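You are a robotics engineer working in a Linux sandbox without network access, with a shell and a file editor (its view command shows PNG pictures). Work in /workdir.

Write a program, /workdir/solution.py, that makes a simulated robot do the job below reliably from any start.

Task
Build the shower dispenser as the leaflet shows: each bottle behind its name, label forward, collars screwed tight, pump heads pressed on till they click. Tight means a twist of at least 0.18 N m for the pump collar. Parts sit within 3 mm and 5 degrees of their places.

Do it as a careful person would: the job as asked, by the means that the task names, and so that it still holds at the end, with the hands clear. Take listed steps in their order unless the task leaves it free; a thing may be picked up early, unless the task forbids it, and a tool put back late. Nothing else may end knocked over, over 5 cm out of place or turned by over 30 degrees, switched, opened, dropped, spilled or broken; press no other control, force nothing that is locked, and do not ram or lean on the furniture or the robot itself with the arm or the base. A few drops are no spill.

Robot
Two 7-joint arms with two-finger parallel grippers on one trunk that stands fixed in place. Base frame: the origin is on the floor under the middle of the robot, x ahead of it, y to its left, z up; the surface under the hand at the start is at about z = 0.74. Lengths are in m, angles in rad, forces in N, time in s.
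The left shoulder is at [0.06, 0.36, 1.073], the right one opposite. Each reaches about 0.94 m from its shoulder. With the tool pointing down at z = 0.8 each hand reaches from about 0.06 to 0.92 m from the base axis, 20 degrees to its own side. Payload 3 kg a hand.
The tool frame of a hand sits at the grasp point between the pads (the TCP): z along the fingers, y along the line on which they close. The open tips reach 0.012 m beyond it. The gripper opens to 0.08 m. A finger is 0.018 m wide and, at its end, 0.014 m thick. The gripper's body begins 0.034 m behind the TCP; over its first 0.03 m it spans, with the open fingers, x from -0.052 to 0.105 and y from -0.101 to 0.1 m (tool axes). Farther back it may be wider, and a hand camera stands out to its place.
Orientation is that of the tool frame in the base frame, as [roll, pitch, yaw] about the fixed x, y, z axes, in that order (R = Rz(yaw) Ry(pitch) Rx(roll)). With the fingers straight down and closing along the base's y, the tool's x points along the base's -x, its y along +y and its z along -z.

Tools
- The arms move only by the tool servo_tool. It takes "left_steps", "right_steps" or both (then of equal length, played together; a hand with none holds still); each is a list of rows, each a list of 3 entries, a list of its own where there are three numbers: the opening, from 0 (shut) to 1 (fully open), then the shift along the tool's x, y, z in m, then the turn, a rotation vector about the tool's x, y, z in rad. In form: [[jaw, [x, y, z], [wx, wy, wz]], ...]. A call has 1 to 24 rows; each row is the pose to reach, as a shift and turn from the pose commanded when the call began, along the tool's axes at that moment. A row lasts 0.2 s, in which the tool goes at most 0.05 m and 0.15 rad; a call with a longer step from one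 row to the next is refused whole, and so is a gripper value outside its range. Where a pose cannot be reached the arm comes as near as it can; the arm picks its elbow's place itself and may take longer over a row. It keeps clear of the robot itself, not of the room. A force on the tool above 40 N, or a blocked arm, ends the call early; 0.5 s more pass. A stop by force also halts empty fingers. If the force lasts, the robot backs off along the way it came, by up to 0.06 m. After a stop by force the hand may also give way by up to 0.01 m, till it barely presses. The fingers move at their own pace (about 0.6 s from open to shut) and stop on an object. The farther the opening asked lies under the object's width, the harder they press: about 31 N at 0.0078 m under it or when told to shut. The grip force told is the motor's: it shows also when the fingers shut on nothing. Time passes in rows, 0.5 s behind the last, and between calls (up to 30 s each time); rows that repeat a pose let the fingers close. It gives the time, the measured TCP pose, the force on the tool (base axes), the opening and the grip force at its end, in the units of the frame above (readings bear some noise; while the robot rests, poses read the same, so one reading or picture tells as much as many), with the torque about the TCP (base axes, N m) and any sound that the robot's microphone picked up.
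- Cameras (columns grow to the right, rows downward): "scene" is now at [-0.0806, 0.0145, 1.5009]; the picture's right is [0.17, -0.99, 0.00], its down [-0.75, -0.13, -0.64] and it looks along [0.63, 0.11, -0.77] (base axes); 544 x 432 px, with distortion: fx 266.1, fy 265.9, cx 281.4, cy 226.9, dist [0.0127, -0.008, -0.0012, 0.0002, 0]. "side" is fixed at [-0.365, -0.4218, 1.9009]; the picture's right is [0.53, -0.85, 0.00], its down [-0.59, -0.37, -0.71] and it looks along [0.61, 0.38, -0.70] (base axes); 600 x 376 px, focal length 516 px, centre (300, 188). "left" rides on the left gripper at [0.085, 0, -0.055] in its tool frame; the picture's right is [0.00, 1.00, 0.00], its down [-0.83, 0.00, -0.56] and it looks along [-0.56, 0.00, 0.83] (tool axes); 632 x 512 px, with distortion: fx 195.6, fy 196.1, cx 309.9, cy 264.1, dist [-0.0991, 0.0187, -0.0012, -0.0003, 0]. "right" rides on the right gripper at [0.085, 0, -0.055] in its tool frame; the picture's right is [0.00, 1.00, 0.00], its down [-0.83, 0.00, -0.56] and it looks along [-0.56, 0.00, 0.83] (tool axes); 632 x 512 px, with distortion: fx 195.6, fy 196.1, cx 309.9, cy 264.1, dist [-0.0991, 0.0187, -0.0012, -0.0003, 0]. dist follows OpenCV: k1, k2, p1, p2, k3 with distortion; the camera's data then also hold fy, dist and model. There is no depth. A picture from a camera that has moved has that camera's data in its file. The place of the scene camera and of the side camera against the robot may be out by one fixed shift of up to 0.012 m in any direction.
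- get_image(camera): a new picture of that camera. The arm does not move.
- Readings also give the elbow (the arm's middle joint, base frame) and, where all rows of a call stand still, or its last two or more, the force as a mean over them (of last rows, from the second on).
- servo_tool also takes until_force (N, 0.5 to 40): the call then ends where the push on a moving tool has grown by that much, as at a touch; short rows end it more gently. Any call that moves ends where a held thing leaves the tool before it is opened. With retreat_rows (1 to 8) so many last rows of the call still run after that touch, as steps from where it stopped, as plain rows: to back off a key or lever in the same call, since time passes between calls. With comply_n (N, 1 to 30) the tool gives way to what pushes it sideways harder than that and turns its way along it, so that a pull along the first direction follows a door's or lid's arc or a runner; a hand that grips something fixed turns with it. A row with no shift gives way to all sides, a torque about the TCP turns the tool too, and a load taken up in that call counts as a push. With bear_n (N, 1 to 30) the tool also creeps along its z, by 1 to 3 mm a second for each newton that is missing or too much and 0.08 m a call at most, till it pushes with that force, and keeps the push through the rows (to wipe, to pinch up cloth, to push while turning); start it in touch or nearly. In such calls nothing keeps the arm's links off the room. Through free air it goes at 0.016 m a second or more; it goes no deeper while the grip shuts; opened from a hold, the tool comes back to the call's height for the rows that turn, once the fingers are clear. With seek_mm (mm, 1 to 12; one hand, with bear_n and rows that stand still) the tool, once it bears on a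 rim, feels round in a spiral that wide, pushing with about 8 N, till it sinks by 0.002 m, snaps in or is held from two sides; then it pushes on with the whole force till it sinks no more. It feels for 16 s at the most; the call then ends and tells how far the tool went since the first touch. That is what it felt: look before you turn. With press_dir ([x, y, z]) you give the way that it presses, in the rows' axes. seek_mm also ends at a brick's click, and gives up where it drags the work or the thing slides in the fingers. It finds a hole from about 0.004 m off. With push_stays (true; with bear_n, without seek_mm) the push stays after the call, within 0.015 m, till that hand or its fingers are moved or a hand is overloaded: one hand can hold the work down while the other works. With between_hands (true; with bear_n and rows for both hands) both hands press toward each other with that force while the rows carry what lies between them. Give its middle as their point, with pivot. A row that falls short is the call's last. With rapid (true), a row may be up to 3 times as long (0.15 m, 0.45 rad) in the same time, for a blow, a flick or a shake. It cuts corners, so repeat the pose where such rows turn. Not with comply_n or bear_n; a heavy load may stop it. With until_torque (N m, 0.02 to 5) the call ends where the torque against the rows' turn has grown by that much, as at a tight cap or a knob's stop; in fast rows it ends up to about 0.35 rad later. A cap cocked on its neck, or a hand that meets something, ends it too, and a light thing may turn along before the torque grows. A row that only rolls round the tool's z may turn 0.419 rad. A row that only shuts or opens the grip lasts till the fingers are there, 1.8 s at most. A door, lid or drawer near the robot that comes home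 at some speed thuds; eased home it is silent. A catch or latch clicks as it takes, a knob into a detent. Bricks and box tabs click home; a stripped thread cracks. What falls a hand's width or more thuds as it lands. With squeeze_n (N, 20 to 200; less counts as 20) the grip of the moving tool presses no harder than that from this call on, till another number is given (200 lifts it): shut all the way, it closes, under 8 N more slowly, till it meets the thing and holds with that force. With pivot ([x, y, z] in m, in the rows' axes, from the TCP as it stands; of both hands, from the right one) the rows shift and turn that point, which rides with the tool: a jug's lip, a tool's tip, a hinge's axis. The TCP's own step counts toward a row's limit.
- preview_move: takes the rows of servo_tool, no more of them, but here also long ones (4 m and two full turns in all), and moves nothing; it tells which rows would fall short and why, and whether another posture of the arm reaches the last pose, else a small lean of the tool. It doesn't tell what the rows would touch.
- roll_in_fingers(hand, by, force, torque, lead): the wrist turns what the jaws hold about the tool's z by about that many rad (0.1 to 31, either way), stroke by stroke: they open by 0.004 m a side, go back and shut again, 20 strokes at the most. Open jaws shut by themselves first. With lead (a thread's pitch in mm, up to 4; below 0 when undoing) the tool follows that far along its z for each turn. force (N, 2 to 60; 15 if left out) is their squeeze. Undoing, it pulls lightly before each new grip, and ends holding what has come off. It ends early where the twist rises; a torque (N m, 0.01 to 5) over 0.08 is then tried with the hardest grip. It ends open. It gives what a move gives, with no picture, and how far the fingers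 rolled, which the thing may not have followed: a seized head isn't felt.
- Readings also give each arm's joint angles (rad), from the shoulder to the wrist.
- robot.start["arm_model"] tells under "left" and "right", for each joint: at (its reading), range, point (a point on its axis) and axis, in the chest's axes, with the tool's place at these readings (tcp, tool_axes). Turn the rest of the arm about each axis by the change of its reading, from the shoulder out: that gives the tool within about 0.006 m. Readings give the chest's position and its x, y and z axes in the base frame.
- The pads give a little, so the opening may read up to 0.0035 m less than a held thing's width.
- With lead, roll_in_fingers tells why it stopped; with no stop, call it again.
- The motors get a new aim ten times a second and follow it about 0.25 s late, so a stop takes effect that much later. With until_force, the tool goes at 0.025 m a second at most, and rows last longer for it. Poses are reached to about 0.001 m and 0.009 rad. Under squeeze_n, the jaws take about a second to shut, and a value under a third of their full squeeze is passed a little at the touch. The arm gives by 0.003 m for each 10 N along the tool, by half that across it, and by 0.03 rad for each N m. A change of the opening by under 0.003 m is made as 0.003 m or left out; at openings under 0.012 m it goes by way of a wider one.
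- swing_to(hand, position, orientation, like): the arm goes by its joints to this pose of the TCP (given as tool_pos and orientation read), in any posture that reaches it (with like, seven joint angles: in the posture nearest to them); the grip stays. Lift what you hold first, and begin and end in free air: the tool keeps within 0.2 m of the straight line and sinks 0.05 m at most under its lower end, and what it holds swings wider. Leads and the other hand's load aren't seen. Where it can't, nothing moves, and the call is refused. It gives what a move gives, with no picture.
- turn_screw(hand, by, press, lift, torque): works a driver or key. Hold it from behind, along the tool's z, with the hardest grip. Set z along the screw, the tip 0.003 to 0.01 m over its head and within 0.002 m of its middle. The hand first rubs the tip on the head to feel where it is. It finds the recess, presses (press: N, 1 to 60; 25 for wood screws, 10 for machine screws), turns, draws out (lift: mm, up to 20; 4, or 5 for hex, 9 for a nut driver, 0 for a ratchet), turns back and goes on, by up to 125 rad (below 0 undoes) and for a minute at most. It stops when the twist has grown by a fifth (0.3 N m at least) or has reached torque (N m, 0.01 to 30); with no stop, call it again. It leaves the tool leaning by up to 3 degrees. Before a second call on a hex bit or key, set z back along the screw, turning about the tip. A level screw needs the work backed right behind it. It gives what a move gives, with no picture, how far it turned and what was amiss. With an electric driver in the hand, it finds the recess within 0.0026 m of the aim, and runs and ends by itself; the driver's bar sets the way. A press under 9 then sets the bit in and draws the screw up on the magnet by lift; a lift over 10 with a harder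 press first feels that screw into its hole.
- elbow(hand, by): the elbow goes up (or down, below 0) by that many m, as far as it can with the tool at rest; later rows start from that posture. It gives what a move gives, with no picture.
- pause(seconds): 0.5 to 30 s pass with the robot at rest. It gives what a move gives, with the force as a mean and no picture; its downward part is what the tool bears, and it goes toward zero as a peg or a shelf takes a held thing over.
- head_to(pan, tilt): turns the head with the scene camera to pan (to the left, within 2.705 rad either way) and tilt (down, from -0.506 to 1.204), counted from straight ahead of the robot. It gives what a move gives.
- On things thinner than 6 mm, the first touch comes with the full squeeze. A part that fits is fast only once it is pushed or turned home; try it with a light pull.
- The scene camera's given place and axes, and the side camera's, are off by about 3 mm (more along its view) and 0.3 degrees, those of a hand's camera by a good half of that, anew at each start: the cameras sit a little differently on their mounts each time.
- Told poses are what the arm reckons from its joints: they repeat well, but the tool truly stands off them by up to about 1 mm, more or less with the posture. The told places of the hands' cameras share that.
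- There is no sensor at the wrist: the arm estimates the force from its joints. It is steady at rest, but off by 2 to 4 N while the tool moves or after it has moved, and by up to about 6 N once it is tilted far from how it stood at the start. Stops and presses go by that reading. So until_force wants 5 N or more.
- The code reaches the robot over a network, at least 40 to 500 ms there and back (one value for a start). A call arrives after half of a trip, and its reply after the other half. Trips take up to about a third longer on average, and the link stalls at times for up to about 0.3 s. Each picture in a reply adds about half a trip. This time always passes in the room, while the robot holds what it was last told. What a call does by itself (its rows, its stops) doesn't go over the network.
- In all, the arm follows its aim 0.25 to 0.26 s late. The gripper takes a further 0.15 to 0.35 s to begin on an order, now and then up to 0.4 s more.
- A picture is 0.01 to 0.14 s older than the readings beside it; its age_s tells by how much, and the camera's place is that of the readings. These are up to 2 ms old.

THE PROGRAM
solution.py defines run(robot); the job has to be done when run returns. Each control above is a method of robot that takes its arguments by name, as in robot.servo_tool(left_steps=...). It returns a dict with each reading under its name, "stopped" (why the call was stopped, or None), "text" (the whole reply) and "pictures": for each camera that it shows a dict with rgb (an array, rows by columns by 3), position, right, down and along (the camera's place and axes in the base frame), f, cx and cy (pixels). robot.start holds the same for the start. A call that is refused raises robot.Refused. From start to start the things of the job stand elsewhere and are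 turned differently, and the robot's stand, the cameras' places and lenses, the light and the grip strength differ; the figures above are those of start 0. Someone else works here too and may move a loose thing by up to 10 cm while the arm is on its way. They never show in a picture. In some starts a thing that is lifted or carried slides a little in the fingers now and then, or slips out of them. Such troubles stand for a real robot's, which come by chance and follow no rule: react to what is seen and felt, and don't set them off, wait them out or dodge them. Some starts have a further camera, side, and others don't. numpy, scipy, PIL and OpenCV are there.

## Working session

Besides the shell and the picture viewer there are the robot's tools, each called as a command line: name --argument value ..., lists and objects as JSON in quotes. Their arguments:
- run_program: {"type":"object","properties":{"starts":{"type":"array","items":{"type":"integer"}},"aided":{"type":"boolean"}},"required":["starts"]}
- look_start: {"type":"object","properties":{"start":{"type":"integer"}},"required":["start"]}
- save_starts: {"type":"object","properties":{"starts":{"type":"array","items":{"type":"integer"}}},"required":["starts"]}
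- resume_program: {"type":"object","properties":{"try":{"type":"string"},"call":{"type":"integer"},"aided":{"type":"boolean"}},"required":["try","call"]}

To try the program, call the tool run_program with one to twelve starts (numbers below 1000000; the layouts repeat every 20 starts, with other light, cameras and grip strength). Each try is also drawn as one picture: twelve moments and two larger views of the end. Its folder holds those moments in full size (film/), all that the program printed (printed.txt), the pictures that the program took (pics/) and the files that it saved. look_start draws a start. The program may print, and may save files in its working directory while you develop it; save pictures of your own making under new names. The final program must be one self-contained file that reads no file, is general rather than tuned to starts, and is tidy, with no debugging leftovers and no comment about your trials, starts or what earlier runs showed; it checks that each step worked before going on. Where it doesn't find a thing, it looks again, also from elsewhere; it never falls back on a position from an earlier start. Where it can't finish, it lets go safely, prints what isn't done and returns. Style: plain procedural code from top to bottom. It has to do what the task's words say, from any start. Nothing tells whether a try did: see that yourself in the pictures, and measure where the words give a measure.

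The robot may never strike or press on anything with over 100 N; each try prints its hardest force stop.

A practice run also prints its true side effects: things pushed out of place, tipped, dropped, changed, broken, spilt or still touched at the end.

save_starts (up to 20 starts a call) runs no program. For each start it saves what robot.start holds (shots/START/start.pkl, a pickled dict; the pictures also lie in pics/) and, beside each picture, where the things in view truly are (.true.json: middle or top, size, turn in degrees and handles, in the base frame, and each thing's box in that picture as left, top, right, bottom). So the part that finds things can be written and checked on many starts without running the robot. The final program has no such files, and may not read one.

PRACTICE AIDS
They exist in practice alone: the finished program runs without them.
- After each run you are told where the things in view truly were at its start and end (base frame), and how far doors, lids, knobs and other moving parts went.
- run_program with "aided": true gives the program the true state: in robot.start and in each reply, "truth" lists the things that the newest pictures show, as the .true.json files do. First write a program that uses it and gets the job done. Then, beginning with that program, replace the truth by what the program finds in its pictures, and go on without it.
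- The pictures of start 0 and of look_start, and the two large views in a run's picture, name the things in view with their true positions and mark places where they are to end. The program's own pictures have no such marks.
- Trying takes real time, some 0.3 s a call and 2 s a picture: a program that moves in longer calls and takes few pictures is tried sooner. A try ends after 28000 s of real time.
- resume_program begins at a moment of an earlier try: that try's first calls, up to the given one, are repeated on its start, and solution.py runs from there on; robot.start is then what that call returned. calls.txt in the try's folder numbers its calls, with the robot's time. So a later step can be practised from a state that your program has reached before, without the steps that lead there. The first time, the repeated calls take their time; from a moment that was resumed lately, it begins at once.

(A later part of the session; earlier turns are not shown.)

View /workdir/tmp/a.png

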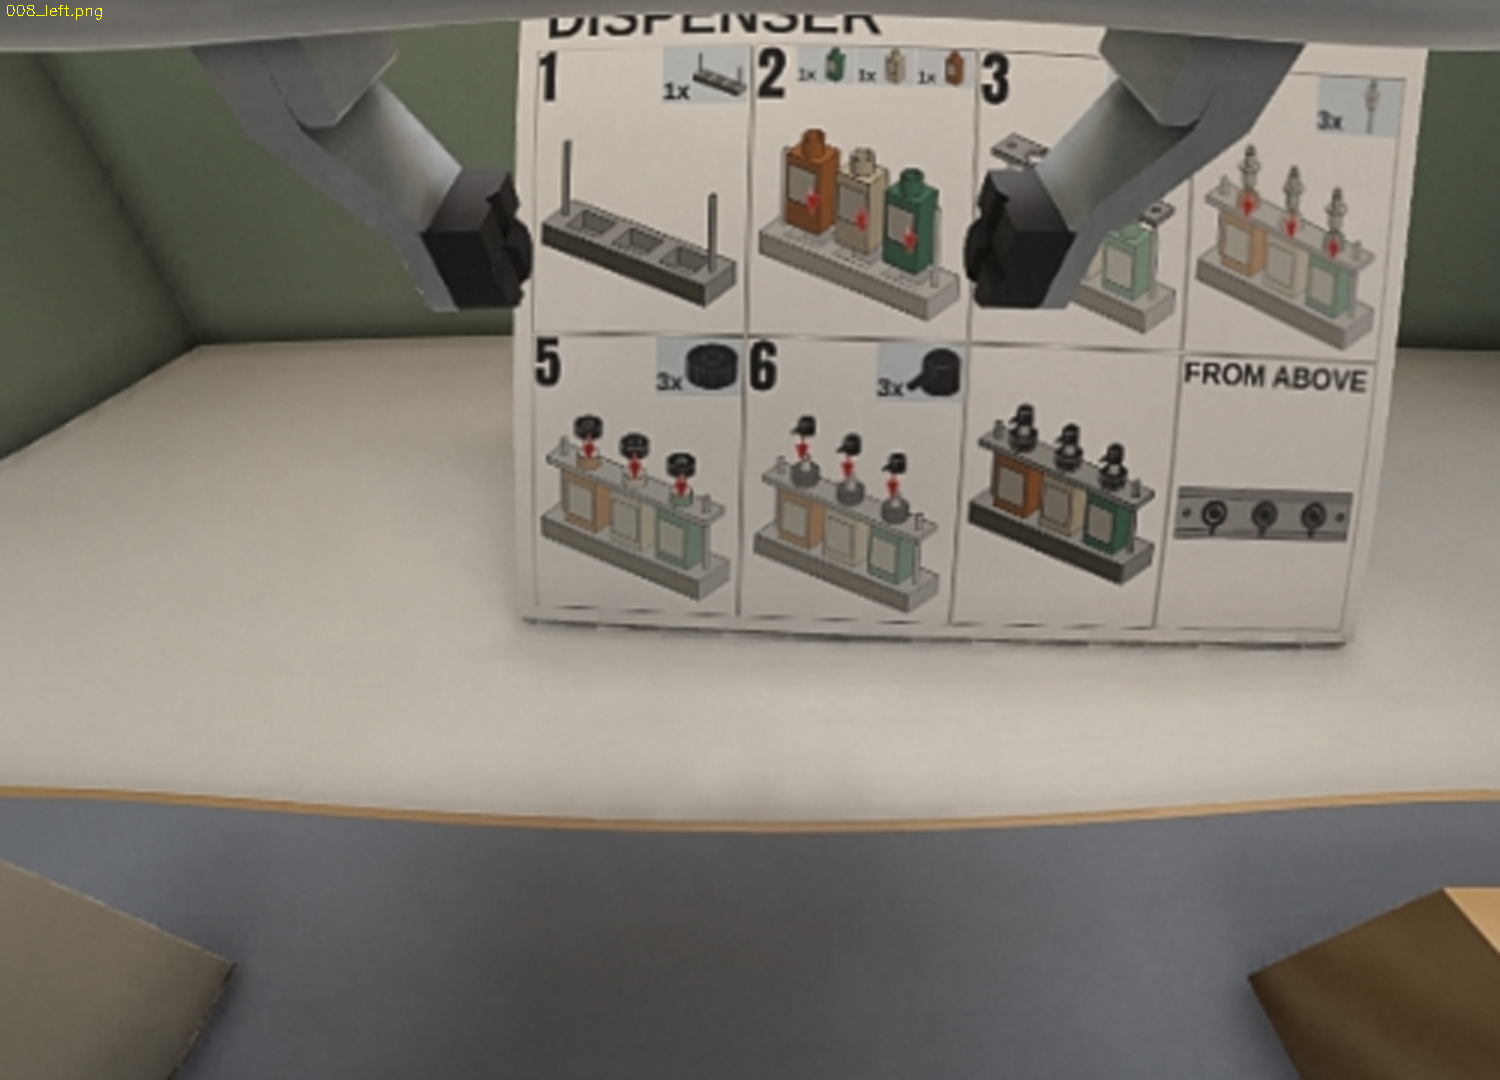

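View /workdir/tmp/b.png

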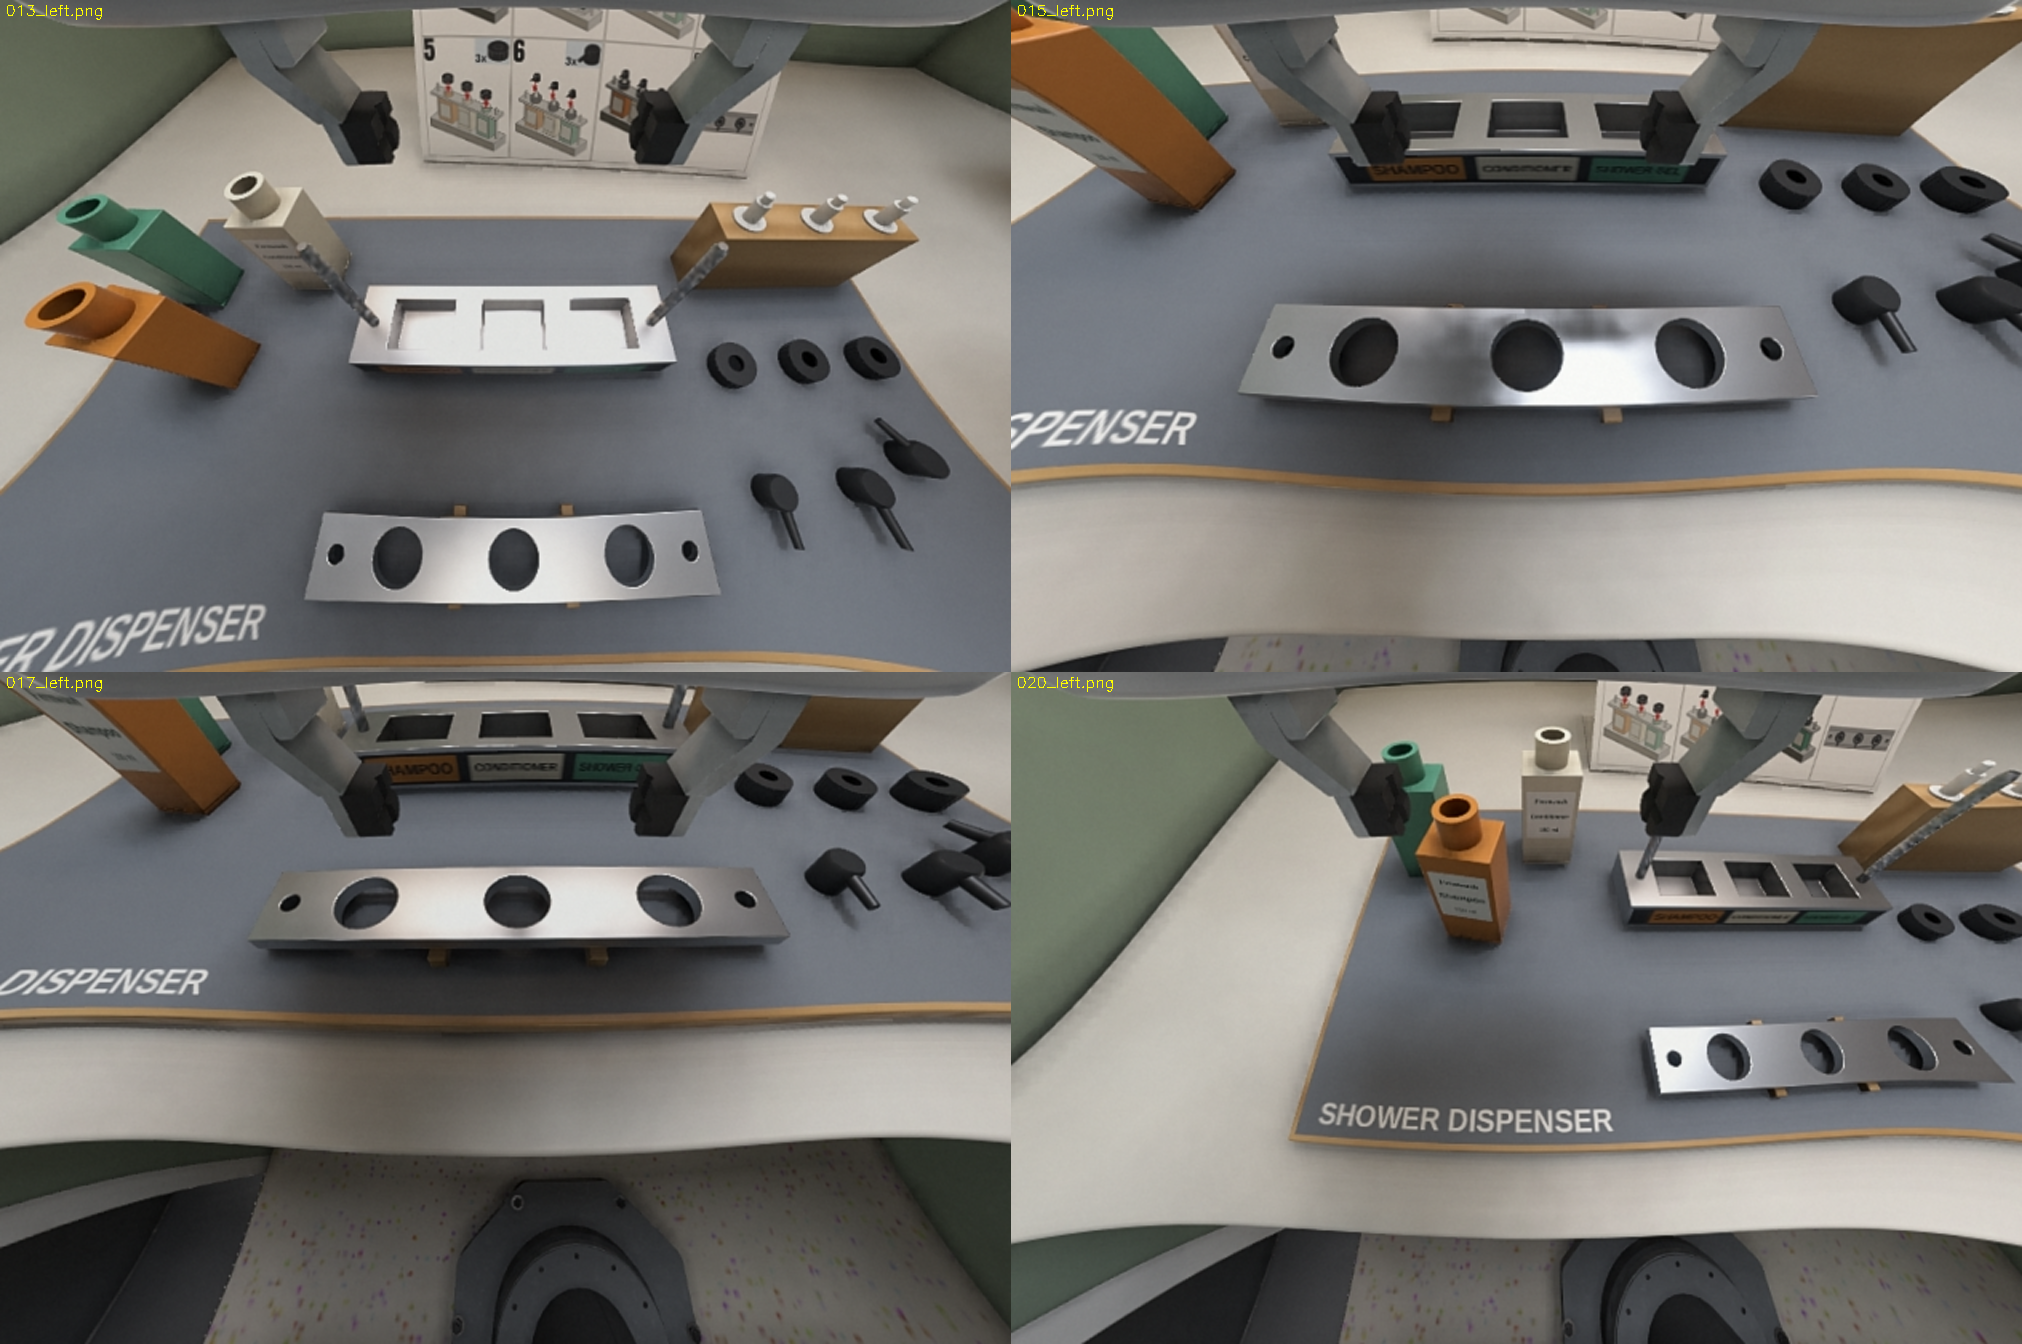

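View /workdir/tmp/c.png

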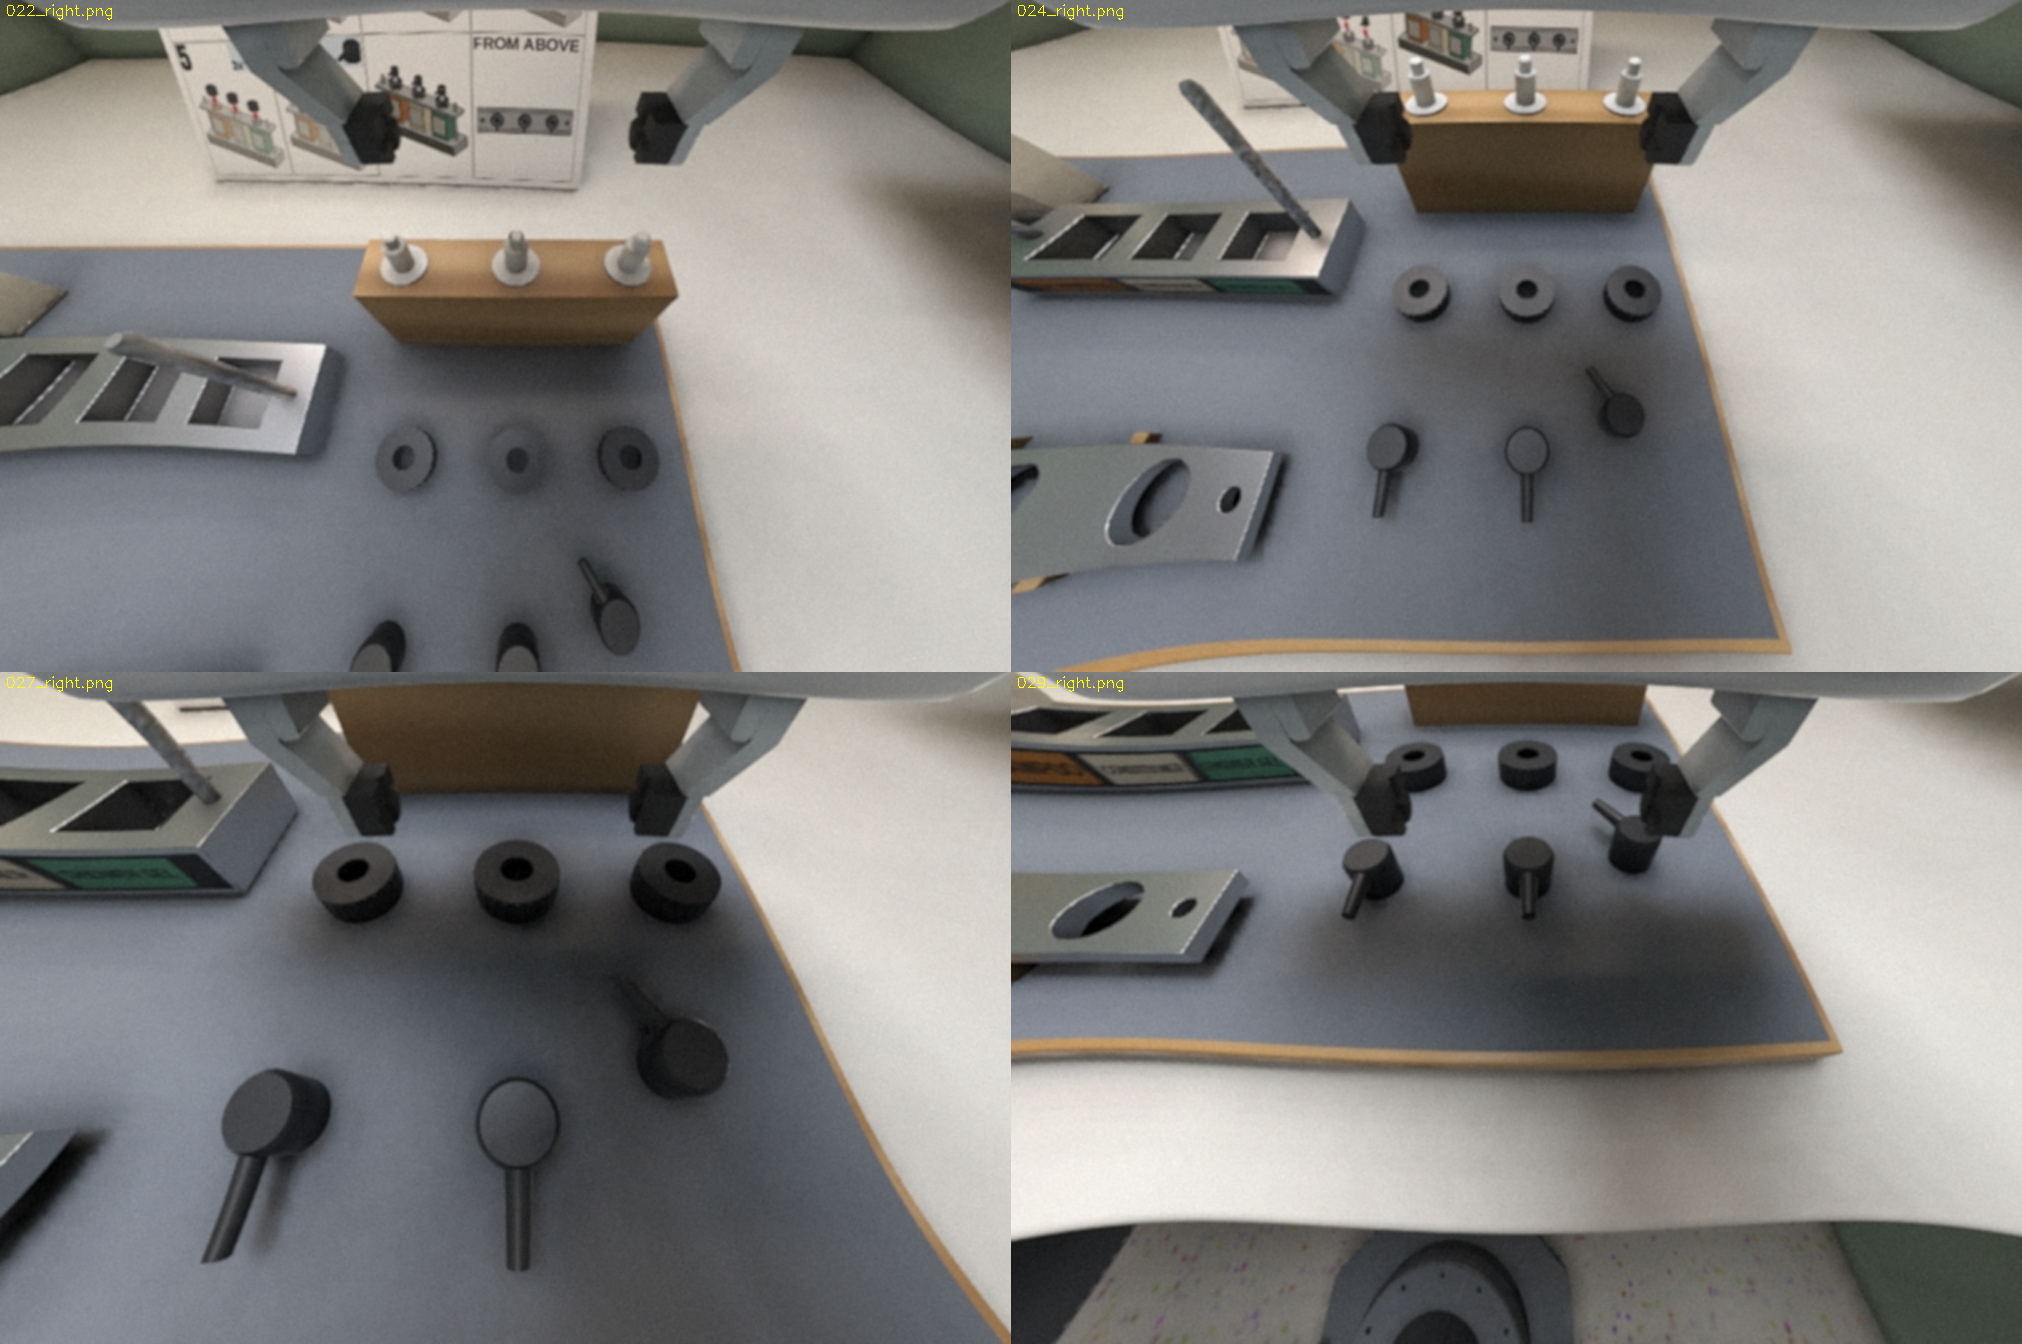

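```bash
cd /workdir; cat > tmp/cam.py <<'E'
import numpy as np, cv2, json
def load(f):
    p=json.load(open(f[:-4]+'.json'))
    for k in ('position','right','down','along','dist'):
        if k in p: p[k]=np.array(p[k],float)
    p['rgb']=cv2.imread(f)[:,:,::-1].copy()
    return p
def KD(p): return np.array([[p['f'],0,p['cx']],[0,p.get('fy',p['f']),p['cy']],[0,0,1]]),np.array(p.get('dist',np.zeros(5)),float)
def proj(p,X):
    X=np.asarray(X,float); R=np.array([p['right'],p['down'],p['along']])
    c=(X-p['position'])@R.T
    x=c[...,0]/c[...,2]; y=c[...,1]/c[...,2]
    k1,k2,p1,p2,k3=p.get('dist',np.zeros(5))
    r2=x*x+y*y; g=1+k1*r2+k2*r2*r2+k3*r2**3
    xd=x*g+2*p1*x*y+p2*(r2+2*x*x); yd=y*g+p1*(r2+2*y*y)+2*p2*x*y
    return np.stack([p['f']*xd+p['cx'],p.get('fy',p['f'])*yd+p['cy']],-1)
def ortho(p,O,U,V,w,h,s):
    # O centre, U = image right, V = image down
    j,i=np.meshgrid(np.arange(w)-(w-1)/2,np.arange(h)-(h-1)/2)
    X=np.array(O)+s*(j[...,None]*np.array(U)+i[...,None]*np.array(V))
    uv=proj(p,X).astype(np.float32)
    return cv2.remap(p['rgb'],uv[...,0],uv[...,1],cv2.INTER_CUBIC)
def grid(im,s,step=0.01):
    im=im.copy(); h,w=im.shape[:2]; n=step/s
    ov=im.copy()
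    for k in range(-50,51):
        x=int(round((w-1)/2+k*n)); y=int(round((h-1)/2+k*n))
        c=(255,0,0) if k==0 else ((0,255,255) if k%5==0 else (0,255,0))
        cv2.line(ov,(x,0),(x,h),c,1); cv2.line(ov,(0,y),(w,y),c,1)
    return cv2.addWeighted(im,0.7,ov,0.3,0)
def save(f,im): cv2.imwrite(f,np.ascontiguousarray(im[:,:,::-1]))
E
cat > tmp/o1.py <<'E'
import sys; sys.path.insert(0,'tmp')
from cam import *
P='runs/003_start0/pics/'
s=0.0002
a=grid(ortho(load(P+'015_left.png'),[0.42,0.1,0.768],[0,-1,0],[-1,0,0],1400,300,s),s)
b=grid(ortho(load(P+'013_left.png'),[0.56,0.1,0.778],[0,-1,0],[-1,0,0],1400,400,s),s)
c=grid(ortho(load(P+'015_left.png'),[0.529,0.1,0.772],[0,-1,0],[0,0,-1],1400,300,s),s)
d=grid(ortho(load(P+'015_left.png'),[0.56,0.1,0.778],[0,-1,0],[-1,0,0],1400,400,s),s)
save('tmp/a.png',np.vstack([a,b,c,d]))
E
python3 tmp/o1.py
```

```text
(no output)
```

View /workdir/tmp/a.png

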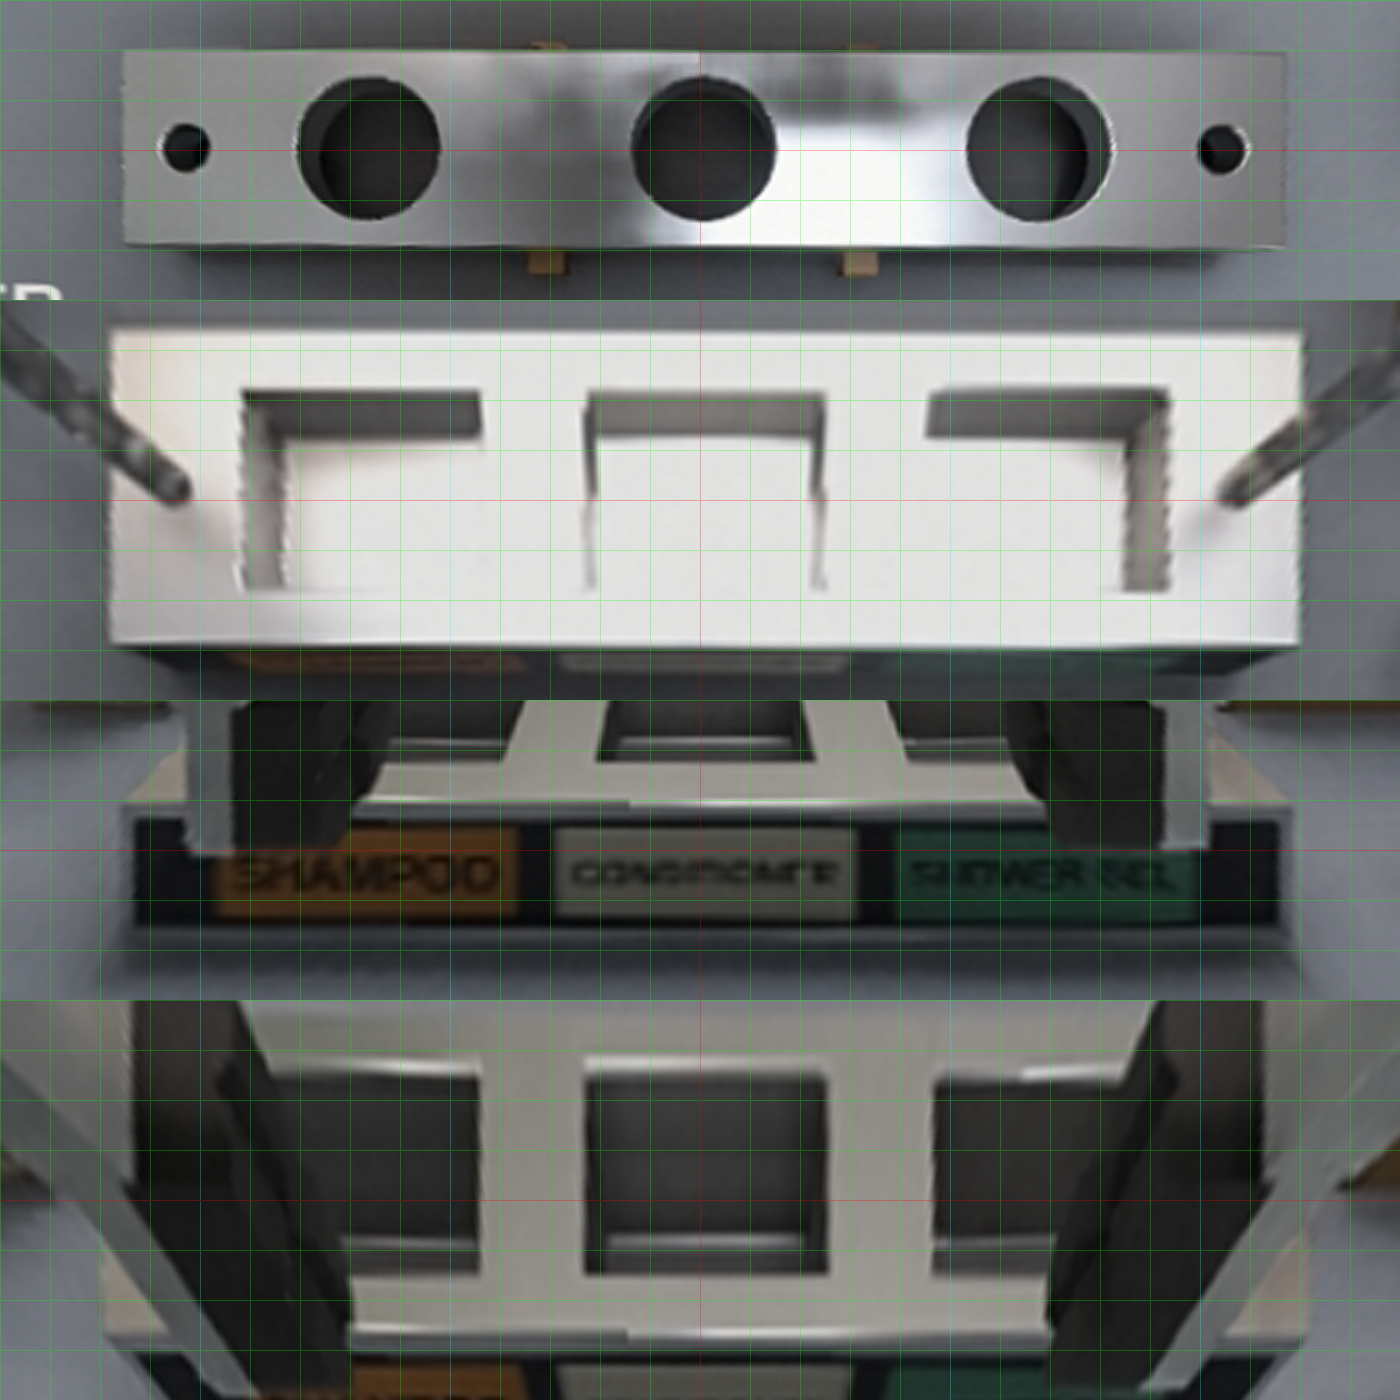

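```bash
cd /workdir; cat > tmp/o1.py <<'E'
import sys; sys.path.insert(0,'tmp')
from cam import *
P='runs/003_start0/pics/'
s=0.0002
a=grid(ortho(load(P+'020_left.png'),[0.601,0.28,0.82],[0,-1,0],[0,0,-1],400,800,s),s)
b=grid(ortho(load(P+'020_left.png'),[0.62,0.28,0.82],[0,-1,0],[0,0,-1],400,800,s),s)
c=grid(ortho(load(P+'024_right.png'),[0.62,-0.14,0.82],[0,-1,0],[0,0,-1],400,800,s),s)
d=grid(ortho(load(P+'024_right.png'),[0.56,-0.005,0.82],[0.7,-0.7,0],[0,0,-1],400,800,s),s)
s=0.0001
e=grid(ortho(load(P+'027_right.png'),[0.53,-0.141,0.766],[0,-1,0],[-1,0,0],400,600,s),s)
f=grid(ortho(load(P+'027_right.png'),[0.436,-0.141,0.770],[0,-1,0],[-1,0,0],400,600,s),s)
g=grid(ortho(load(P+'022_right.png'),[0.62,-0.14,0.83],[0,-1,0],[-1,0,0],400,600,s),s)
h=grid(ortho(load(P+'020_left.png'),[0.534,0.339,0.868],[0,-1,0],[-1,0,0],400,600,s),s)
save('tmp/a.png',np.vstack([np.hstack([a,b,c,d]),np.hstack([e,f,g,h])]))
E
python3 tmp/o1.py
```

```text
(no output)
```

View /workdir/tmp/a.png

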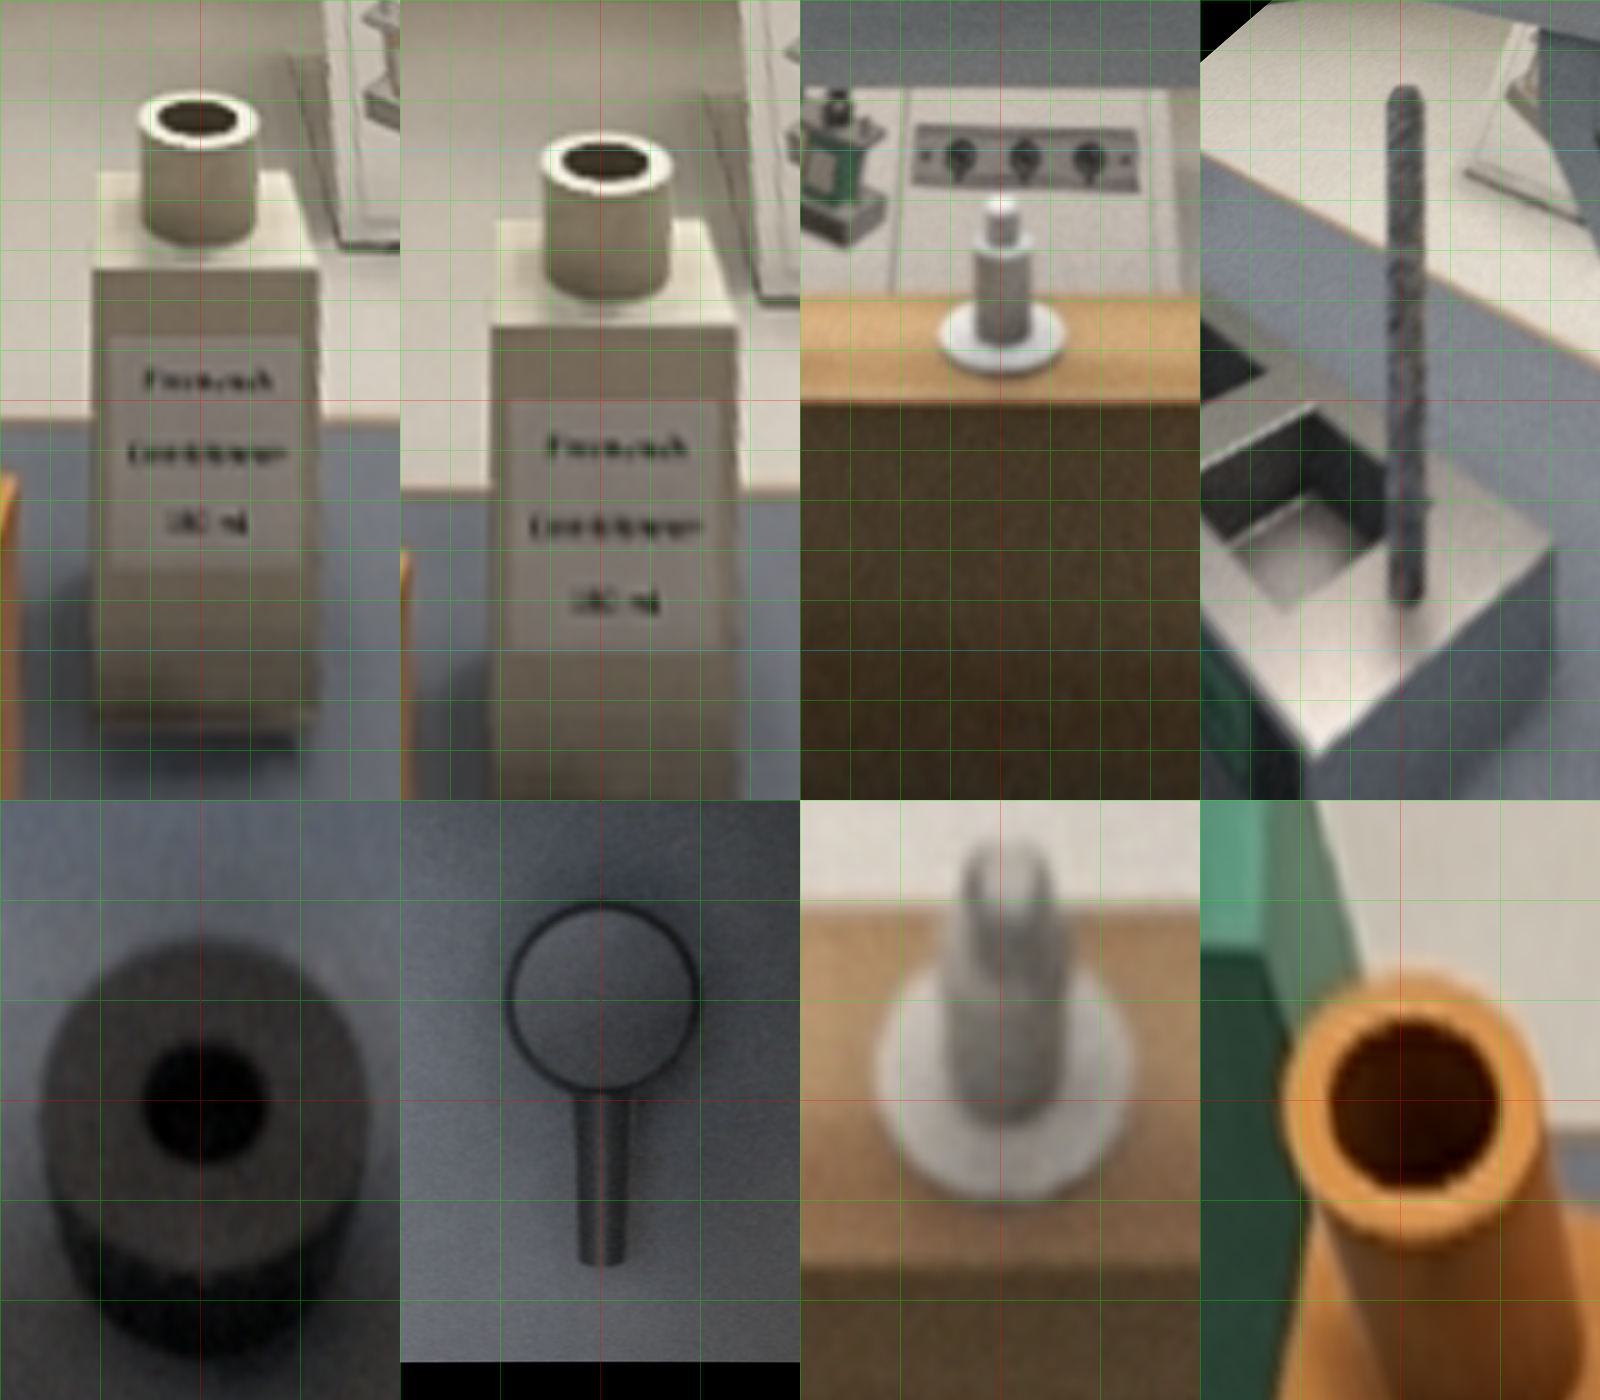

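```bash
cd /workdir; cat > tmp/base.py <<'E'
import numpy as np, cv2, json, pickle
from scipy.spatial.transform import Rotation as Rot
np.set_printoptions(precision=4,suppress=True,linewidth=200)
DOWN=np.diag([-1.,1.,-1.])
def Rz(a): return Rot.from_euler('z',a).as_matrix()
def Ry(a): return Rot.from_euler('y',a).as_matrix()
def Rx(a): return Rot.from_euler('x',a).as_matrix()
def D(deg): return Rz(np.radians(deg))@DOWN
S={}
def note(r):
    S['r']=r
    return r
def pose(h):
    r=S['r']
    return np.array(r[h+'_tool_pos']),Rot.from_euler('xyz',r[h+'_orientation']).as_matrix()
def brief(h,r,tag=''):
    extra={k:v for k,v in r.items() if k not in ('stopped','text','time','truth','pictures') and not k.startswith(('left','right','chest','head'))}
    print(tag,'t',r['time'],r[h+'_tool_pos'],r[h+'_orientation'],'F',r[h+'_contact_force'],'T',r[h+'_wrist_torque'],'open',r[h+'_opening'],r[h+'_grip_force'],'stop',r['stopped'],extra)
def go(robot,h,p,R=None,jaw=None,step=0.04,tol=None,**kw):
    if jaw is not None: S[h+'jaw']=jaw
    jaw=S.get(h+'jaw',1.0)
    for it in range(5):
        p0,R0=pose(h)
        if R is None: R=R0
        d=R0.T@(np.array(p)-p0); w=Rot.from_matrix(R0.T@R).as_rotvec()
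        if it and tol: print('    err mm',R0@d*1000,'mrad',R0@w*1000)
        if it and tol and np.linalg.norm(d)<tol and np.linalg.norm(w)<tol*8: break
        n=max(1,int(np.ceil(max(np.linalg.norm(d)/step,np.linalg.norm(w)/0.14))))
        rows=[[jaw,(d*(i+1)/n).tolist(),(w*(i+1)/n).tolist()] for i in range(min(n,24))]
        r=note(robot.servo_tool(**{h+'_steps':rows},**kw))
        if r['stopped']: print('STOP',r['stopped']); break
        if n<=24 and not tol: break
    return r
def grip(robot,h,jaw,**kw):
    S[h+'jaw']=jaw
    r=note(robot.servo_tool(**{h+'_steps':[[jaw,[0,0,0],[0,0,0]]]},**kw)); brief(h,r,'grip'); return r
def still(robot,h,n,**kw):
    return note(robot.servo_tool(**{h+'_steps':[[S[h+'jaw'],[0,0,0],[0,0,0]]]*n},**kw))
def look(robot,cam,show=None):
    r=robot.get_image(camera=cam)
    if show:
        for t in r.get('truth',[]):
            if any(s in t['name'] for s in show.split(',')): print('   truth',t['name'],t['centre'],t.get('yaw'),t.get('tilt'),t.get('foot_top_z'))
    return r['pictures'][cam]
E
cat tmp/base.py > solution.py; cat >> solution.py <<'E'
def run(robot):
    note(robot.start)
    C=np.array([0.56,0.10,0])
    go(robot,'right',[0.50,-0.28,1.05],DOWN)
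    h='left'
    for name,b,yaw,sl in [('gel',[0.602,0.388],178,-1),('conditioner',[0.62,0.28],0,0),('shampoo',[0.534,0.339],-10,1)]:
        ps=yaw-90
        go(robot,h,[b[0],b[1],0.93],D(ps),jaw=0.6)
        look(robot,h)
        go(robot,h,[b[0],b[1],0.861],D(ps),tol=0.0003,step=0.02)
        look(robot,h)
        grip(robot,h,0)
        r=go(robot,h,[b[0],b[1],1.01],D(ps)); brief(h,r,'lift')
        look(robot,h,name)
        t=C+[0,sl*0.068,0]
        go(robot,h,[t[0],t[1],1.01],D(-90))
        r=go(robot,h,[t[0],t[1],0.895],D(-90),tol=0.0003); brief(h,r,'above')
        look(robot,h,name)
        r=go(robot,h,[t[0],t[1],0.855],D(-90),until_force=8); brief(h,r,'down'); 
        look(robot,h,name)
        grip(robot,h,0.5)
        go(robot,h,[t[0],t[1],0.93],D(-90))
        look(robot,h,name)
    go(robot,h,[0.42,0.10,0.93],D(-90),jaw=0.8)
    look(robot,h)
    go(robot,h,[0.42,0.10,0.767],D(-90),tol=0.0003,step=0.02)
    look(robot,h)
    grip(robot,h,0)
    r=go(robot,h,[0.42,0.10,0.90],D(-90)); brief(h,r,'lift')
    r=go(robot,h,[0.56,0.10,0.895],D(-90),tol=0.0003); brief(h,r,'above')
    look(robot,h,'bar')
    r=go(robot,h,[0.56,0.10,0.85],D(-90),until_force=8); brief(h,r,'down'); print(r['text'])
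    look(robot,h,'bar')
    grip(robot,h,0.7)
    go(robot,h,[0.56,0.10,0.95],D(-90))
    look(robot,h,'bar,bottle')
    go(robot,h,[0.50,0.10,0.93],D(0))
    look(robot,h,'bar,bottle')
    go(robot,h,[0.45,0.30,1.0],D(0))
E
```

```text
(no output)
```

run_program --starts '[0]' --aided true

```text
start 0: the program ran to its end; ended at 104 s after 94 calls; force stops 0; side effects: none; picture: runs/004_start0/film.png
truly, at the start (base frame, m): locking bar middle [0.42, 0.1, 0.764], turned -90.0 degrees; square shampoo bottle middle [0.534, 0.339, 0.81], turned -100.0 degrees; dispenser pump middle [0.62, -0.08, 0.808], turned -90.0 degrees; square conditioner bottle middle [0.62, 0.28, 0.81], turned -90.0 degrees; dispenser pump middle [0.62, -0.14, 0.808], turned -90.0 degrees; square shower gel bottle middle [0.602, 0.388, 0.81], turned 88.0 degrees; dispenser pump middle [0.62, -0.2, 0.808], turned -90.0 degrees; pump collar middle [0.53, -0.075, 0.759], turned -90.0 degrees; pump head middle [0.436, -0.075, 0.761], turned -90.0 degrees; pump collar middle [0.53, -0.141, 0.759], turned -90.0 degrees; pump head middle [0.436, -0.141, 0.761], turned -90.0 degrees; pump collar middle [0.53, -0.207, 0.759], turned -90.0 degrees; pump head middle [0.467, -0.184, 0.761], turned 123.0 degrees; letter flap of flat 7 middle [0.662, -0.496, 1.04], turned to -0.0 degrees (shut 0.0, open 80.0); letter box door of flat 7 middle [0.662, -0.496, 1.007], turned to 0.0 degrees (shut 0.0, open 88.0); letter box lock of flat 7 middle [0.562, -0.51, 0.99], turned to 0.0 degrees (shut 0.0, open 90.0)
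truly, at the end (base frame, m): locking bar middle [0.561, 0.1, 0.858], turned -90.0 degrees; square shampoo bottle middle [0.56, 0.168, 0.817], turned -90.0 degrees; dispenser pump middle [0.62, -0.08, 0.808], turned -90.0 degrees; square conditioner bottle middle [0.561, 0.1, 0.817], turned -90.0 degrees; dispenser pump middle [0.62, -0.14, 0.808], turned -90.0 degrees; square shower gel bottle middle [0.56, 0.032, 0.817], turned -91.0 degrees; dispenser pump middle [0.62, -0.2, 0.808], turned -90.0 degrees; pump collar middle [0.53, -0.075, 0.759], turned -90.0 degrees; pump head middle [0.436, -0.075, 0.761], turned -90.0 degrees; pump collar middle [0.53, -0.141, 0.759], turned -90.0 degrees; pump head middle [0.436, -0.141, 0.761], turned -90.0 degrees; pump collar middle [0.53, -0.207, 0.759], turned -90.0 degrees; pump head middle [0.467, -0.184, 0.761], turned 123.0 degrees; letter flap of flat 8 middle [0.392, -0.496, 1.04], turned to -0.0 degrees (shut 0.0, open 80.0); letter box lock of flat 7 middle [0.562, -0.51, 0.99], turned to 0.0 degrees (shut 0.0, open 90.0); letter box door of flat 8 middle [0.392, -0.496, 1.007], turned to 0.0 degrees (shut 0.0, open 88.0)
truly, parts that move: letter flap of flat 7 turns from 0 (shut) to 80 (open) degrees: -0 at the start, -0 to -0 on the way, -0 at the end; letter box door of flat 7 turns from 0 (shut) to 88 (open) degrees: 0 at the start, 0 to 0 on the way, 0 at the end; letter box lock of flat 7 turns from 0 (shut) to 90 (open) degrees: 0 at the start, 0 to 0 on the way, 0 at the end; letter flap of flat 8 turns from 0 (shut) to 80 (open) degrees: -0 at the start, -0 to -0 on the way, -0 at the end; letter box door of flat 8 turns from 0 (shut) to 88 (open) degrees: 0 at the start, 0 to 0 on the way, 0 at the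 end
1] T [0.19, -0.04, 0.06] open 0.0398 30.8 stop None {}
   truth locking bar [0.561, 0.1, 0.893] -90.0 1 [0.888, 0.897]
STOP stopped in row 2 (left hand): the force on the tool changed by as much as was asked; the commanded pose now lies on the row's line, as far along as the tool got
down t 96.0 [0.5606, 0.1001, 0.8605] [3.14, 0.0, 1.574] F [0.9, -1.2, -0.8] T [0.33, 0.04, 0.14] open 0.0398 31.1 stop stopped in row 2 (left hand): the force on the tool changed by as much as was asked; the commanded pose now lies on the row's line, as far along as the tool got {'stopped in row 2 (left hand)': "the force on the tool changed by as much as was asked; the commanded pose now lies on the row's line, as far along as the tool got"}
time: 96.0
left_tool_pos: [0.5606, 0.1001, 0.8605]
left_orientation: [3.14, 0.0, 1.574]
left_contact_force: [0.9, -1.2, -0.8]
left_wrist_torque: [0.33, 0.04, 0.14]
left_opening: 0.0398
left_grip_force: 31.1
left_joint angles: [0.12, 0.394, 0.353, 2.168, -0.234, 0.614, -0.927]
left_elbow: [0.248, 0.3092, 1.3351]
right_tool_pos: [0.5011, -0.2794, 1.0503]
right_orientation: [3.142, 0.0, -3.142]
right_contact_force: [-0.8, -0.3, 2.4]
right_wrist_torque: [0.05, -0.21, -0.07]
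right_opening: 0.08
right_grip_force: 0.0
right_joint angles: [0.164, -0.272, 0.016, 2.426, 0.005, 0.988, 0.176]
right_elbow: [0.0539, -0.3601, 1.4001]
left joints allow a turn about the tool's z of: [3.142, -3.84]
chest position: [0.0002, -0.0001, 1.0729]
chest axes: [[1.0, 0.0, 0.0], [0.0, 1.0, 0.0], [0.0, 0.0, 1.0]]
head pan, tilt: [0.173, 0.873]
stopped in row 2 (left hand): the force on the tool changed by as much as was asked; the commanded pose now lies on the row's line, as far along as the tool got
   truth locking bar [0.561, 0.1, 0.858] -90.0 0 [0.854, 0.862]
grip t 97.6 [0.5606, 0.1002, 0.8605] [3.14, 0.0, 1.574] F [1.0, -1.1, -0.8] T [0.34, 0.08, 0.13] open 0.0558 0.0 stop None {}
   truth locking bar [0.561, 0.1, 0.858] -90.0 0 [0.854, 0.862]
   truth square shampoo bottle [0.56, 0.168, 0.817] -90.0 0 [0.759, 0.875]
   truth square conditioner bottle [0.561, 0.1, 0.817] -90.0 0 [0.759, 0.875]
   truth square shower gel bottle [0.56, 0.032, 0.817] -91.0 0 [0.759, 0.875]
   truth locking bar [0.561, 0.1, 0.858] -90.0 0 [0.854, 0.862]
   truth square shampoo bottle [0.56, 0.168, 0.817] -90.0 0 [0.759, 0.875]
   truth square conditioner bottle [0.561, 0.1, 0.817] -90.0 0 [0.759, 0.875]
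   truth square shower gel bottle [0.56, 0.032, 0.817] -91.0 0 [0.759, 0.875]
```

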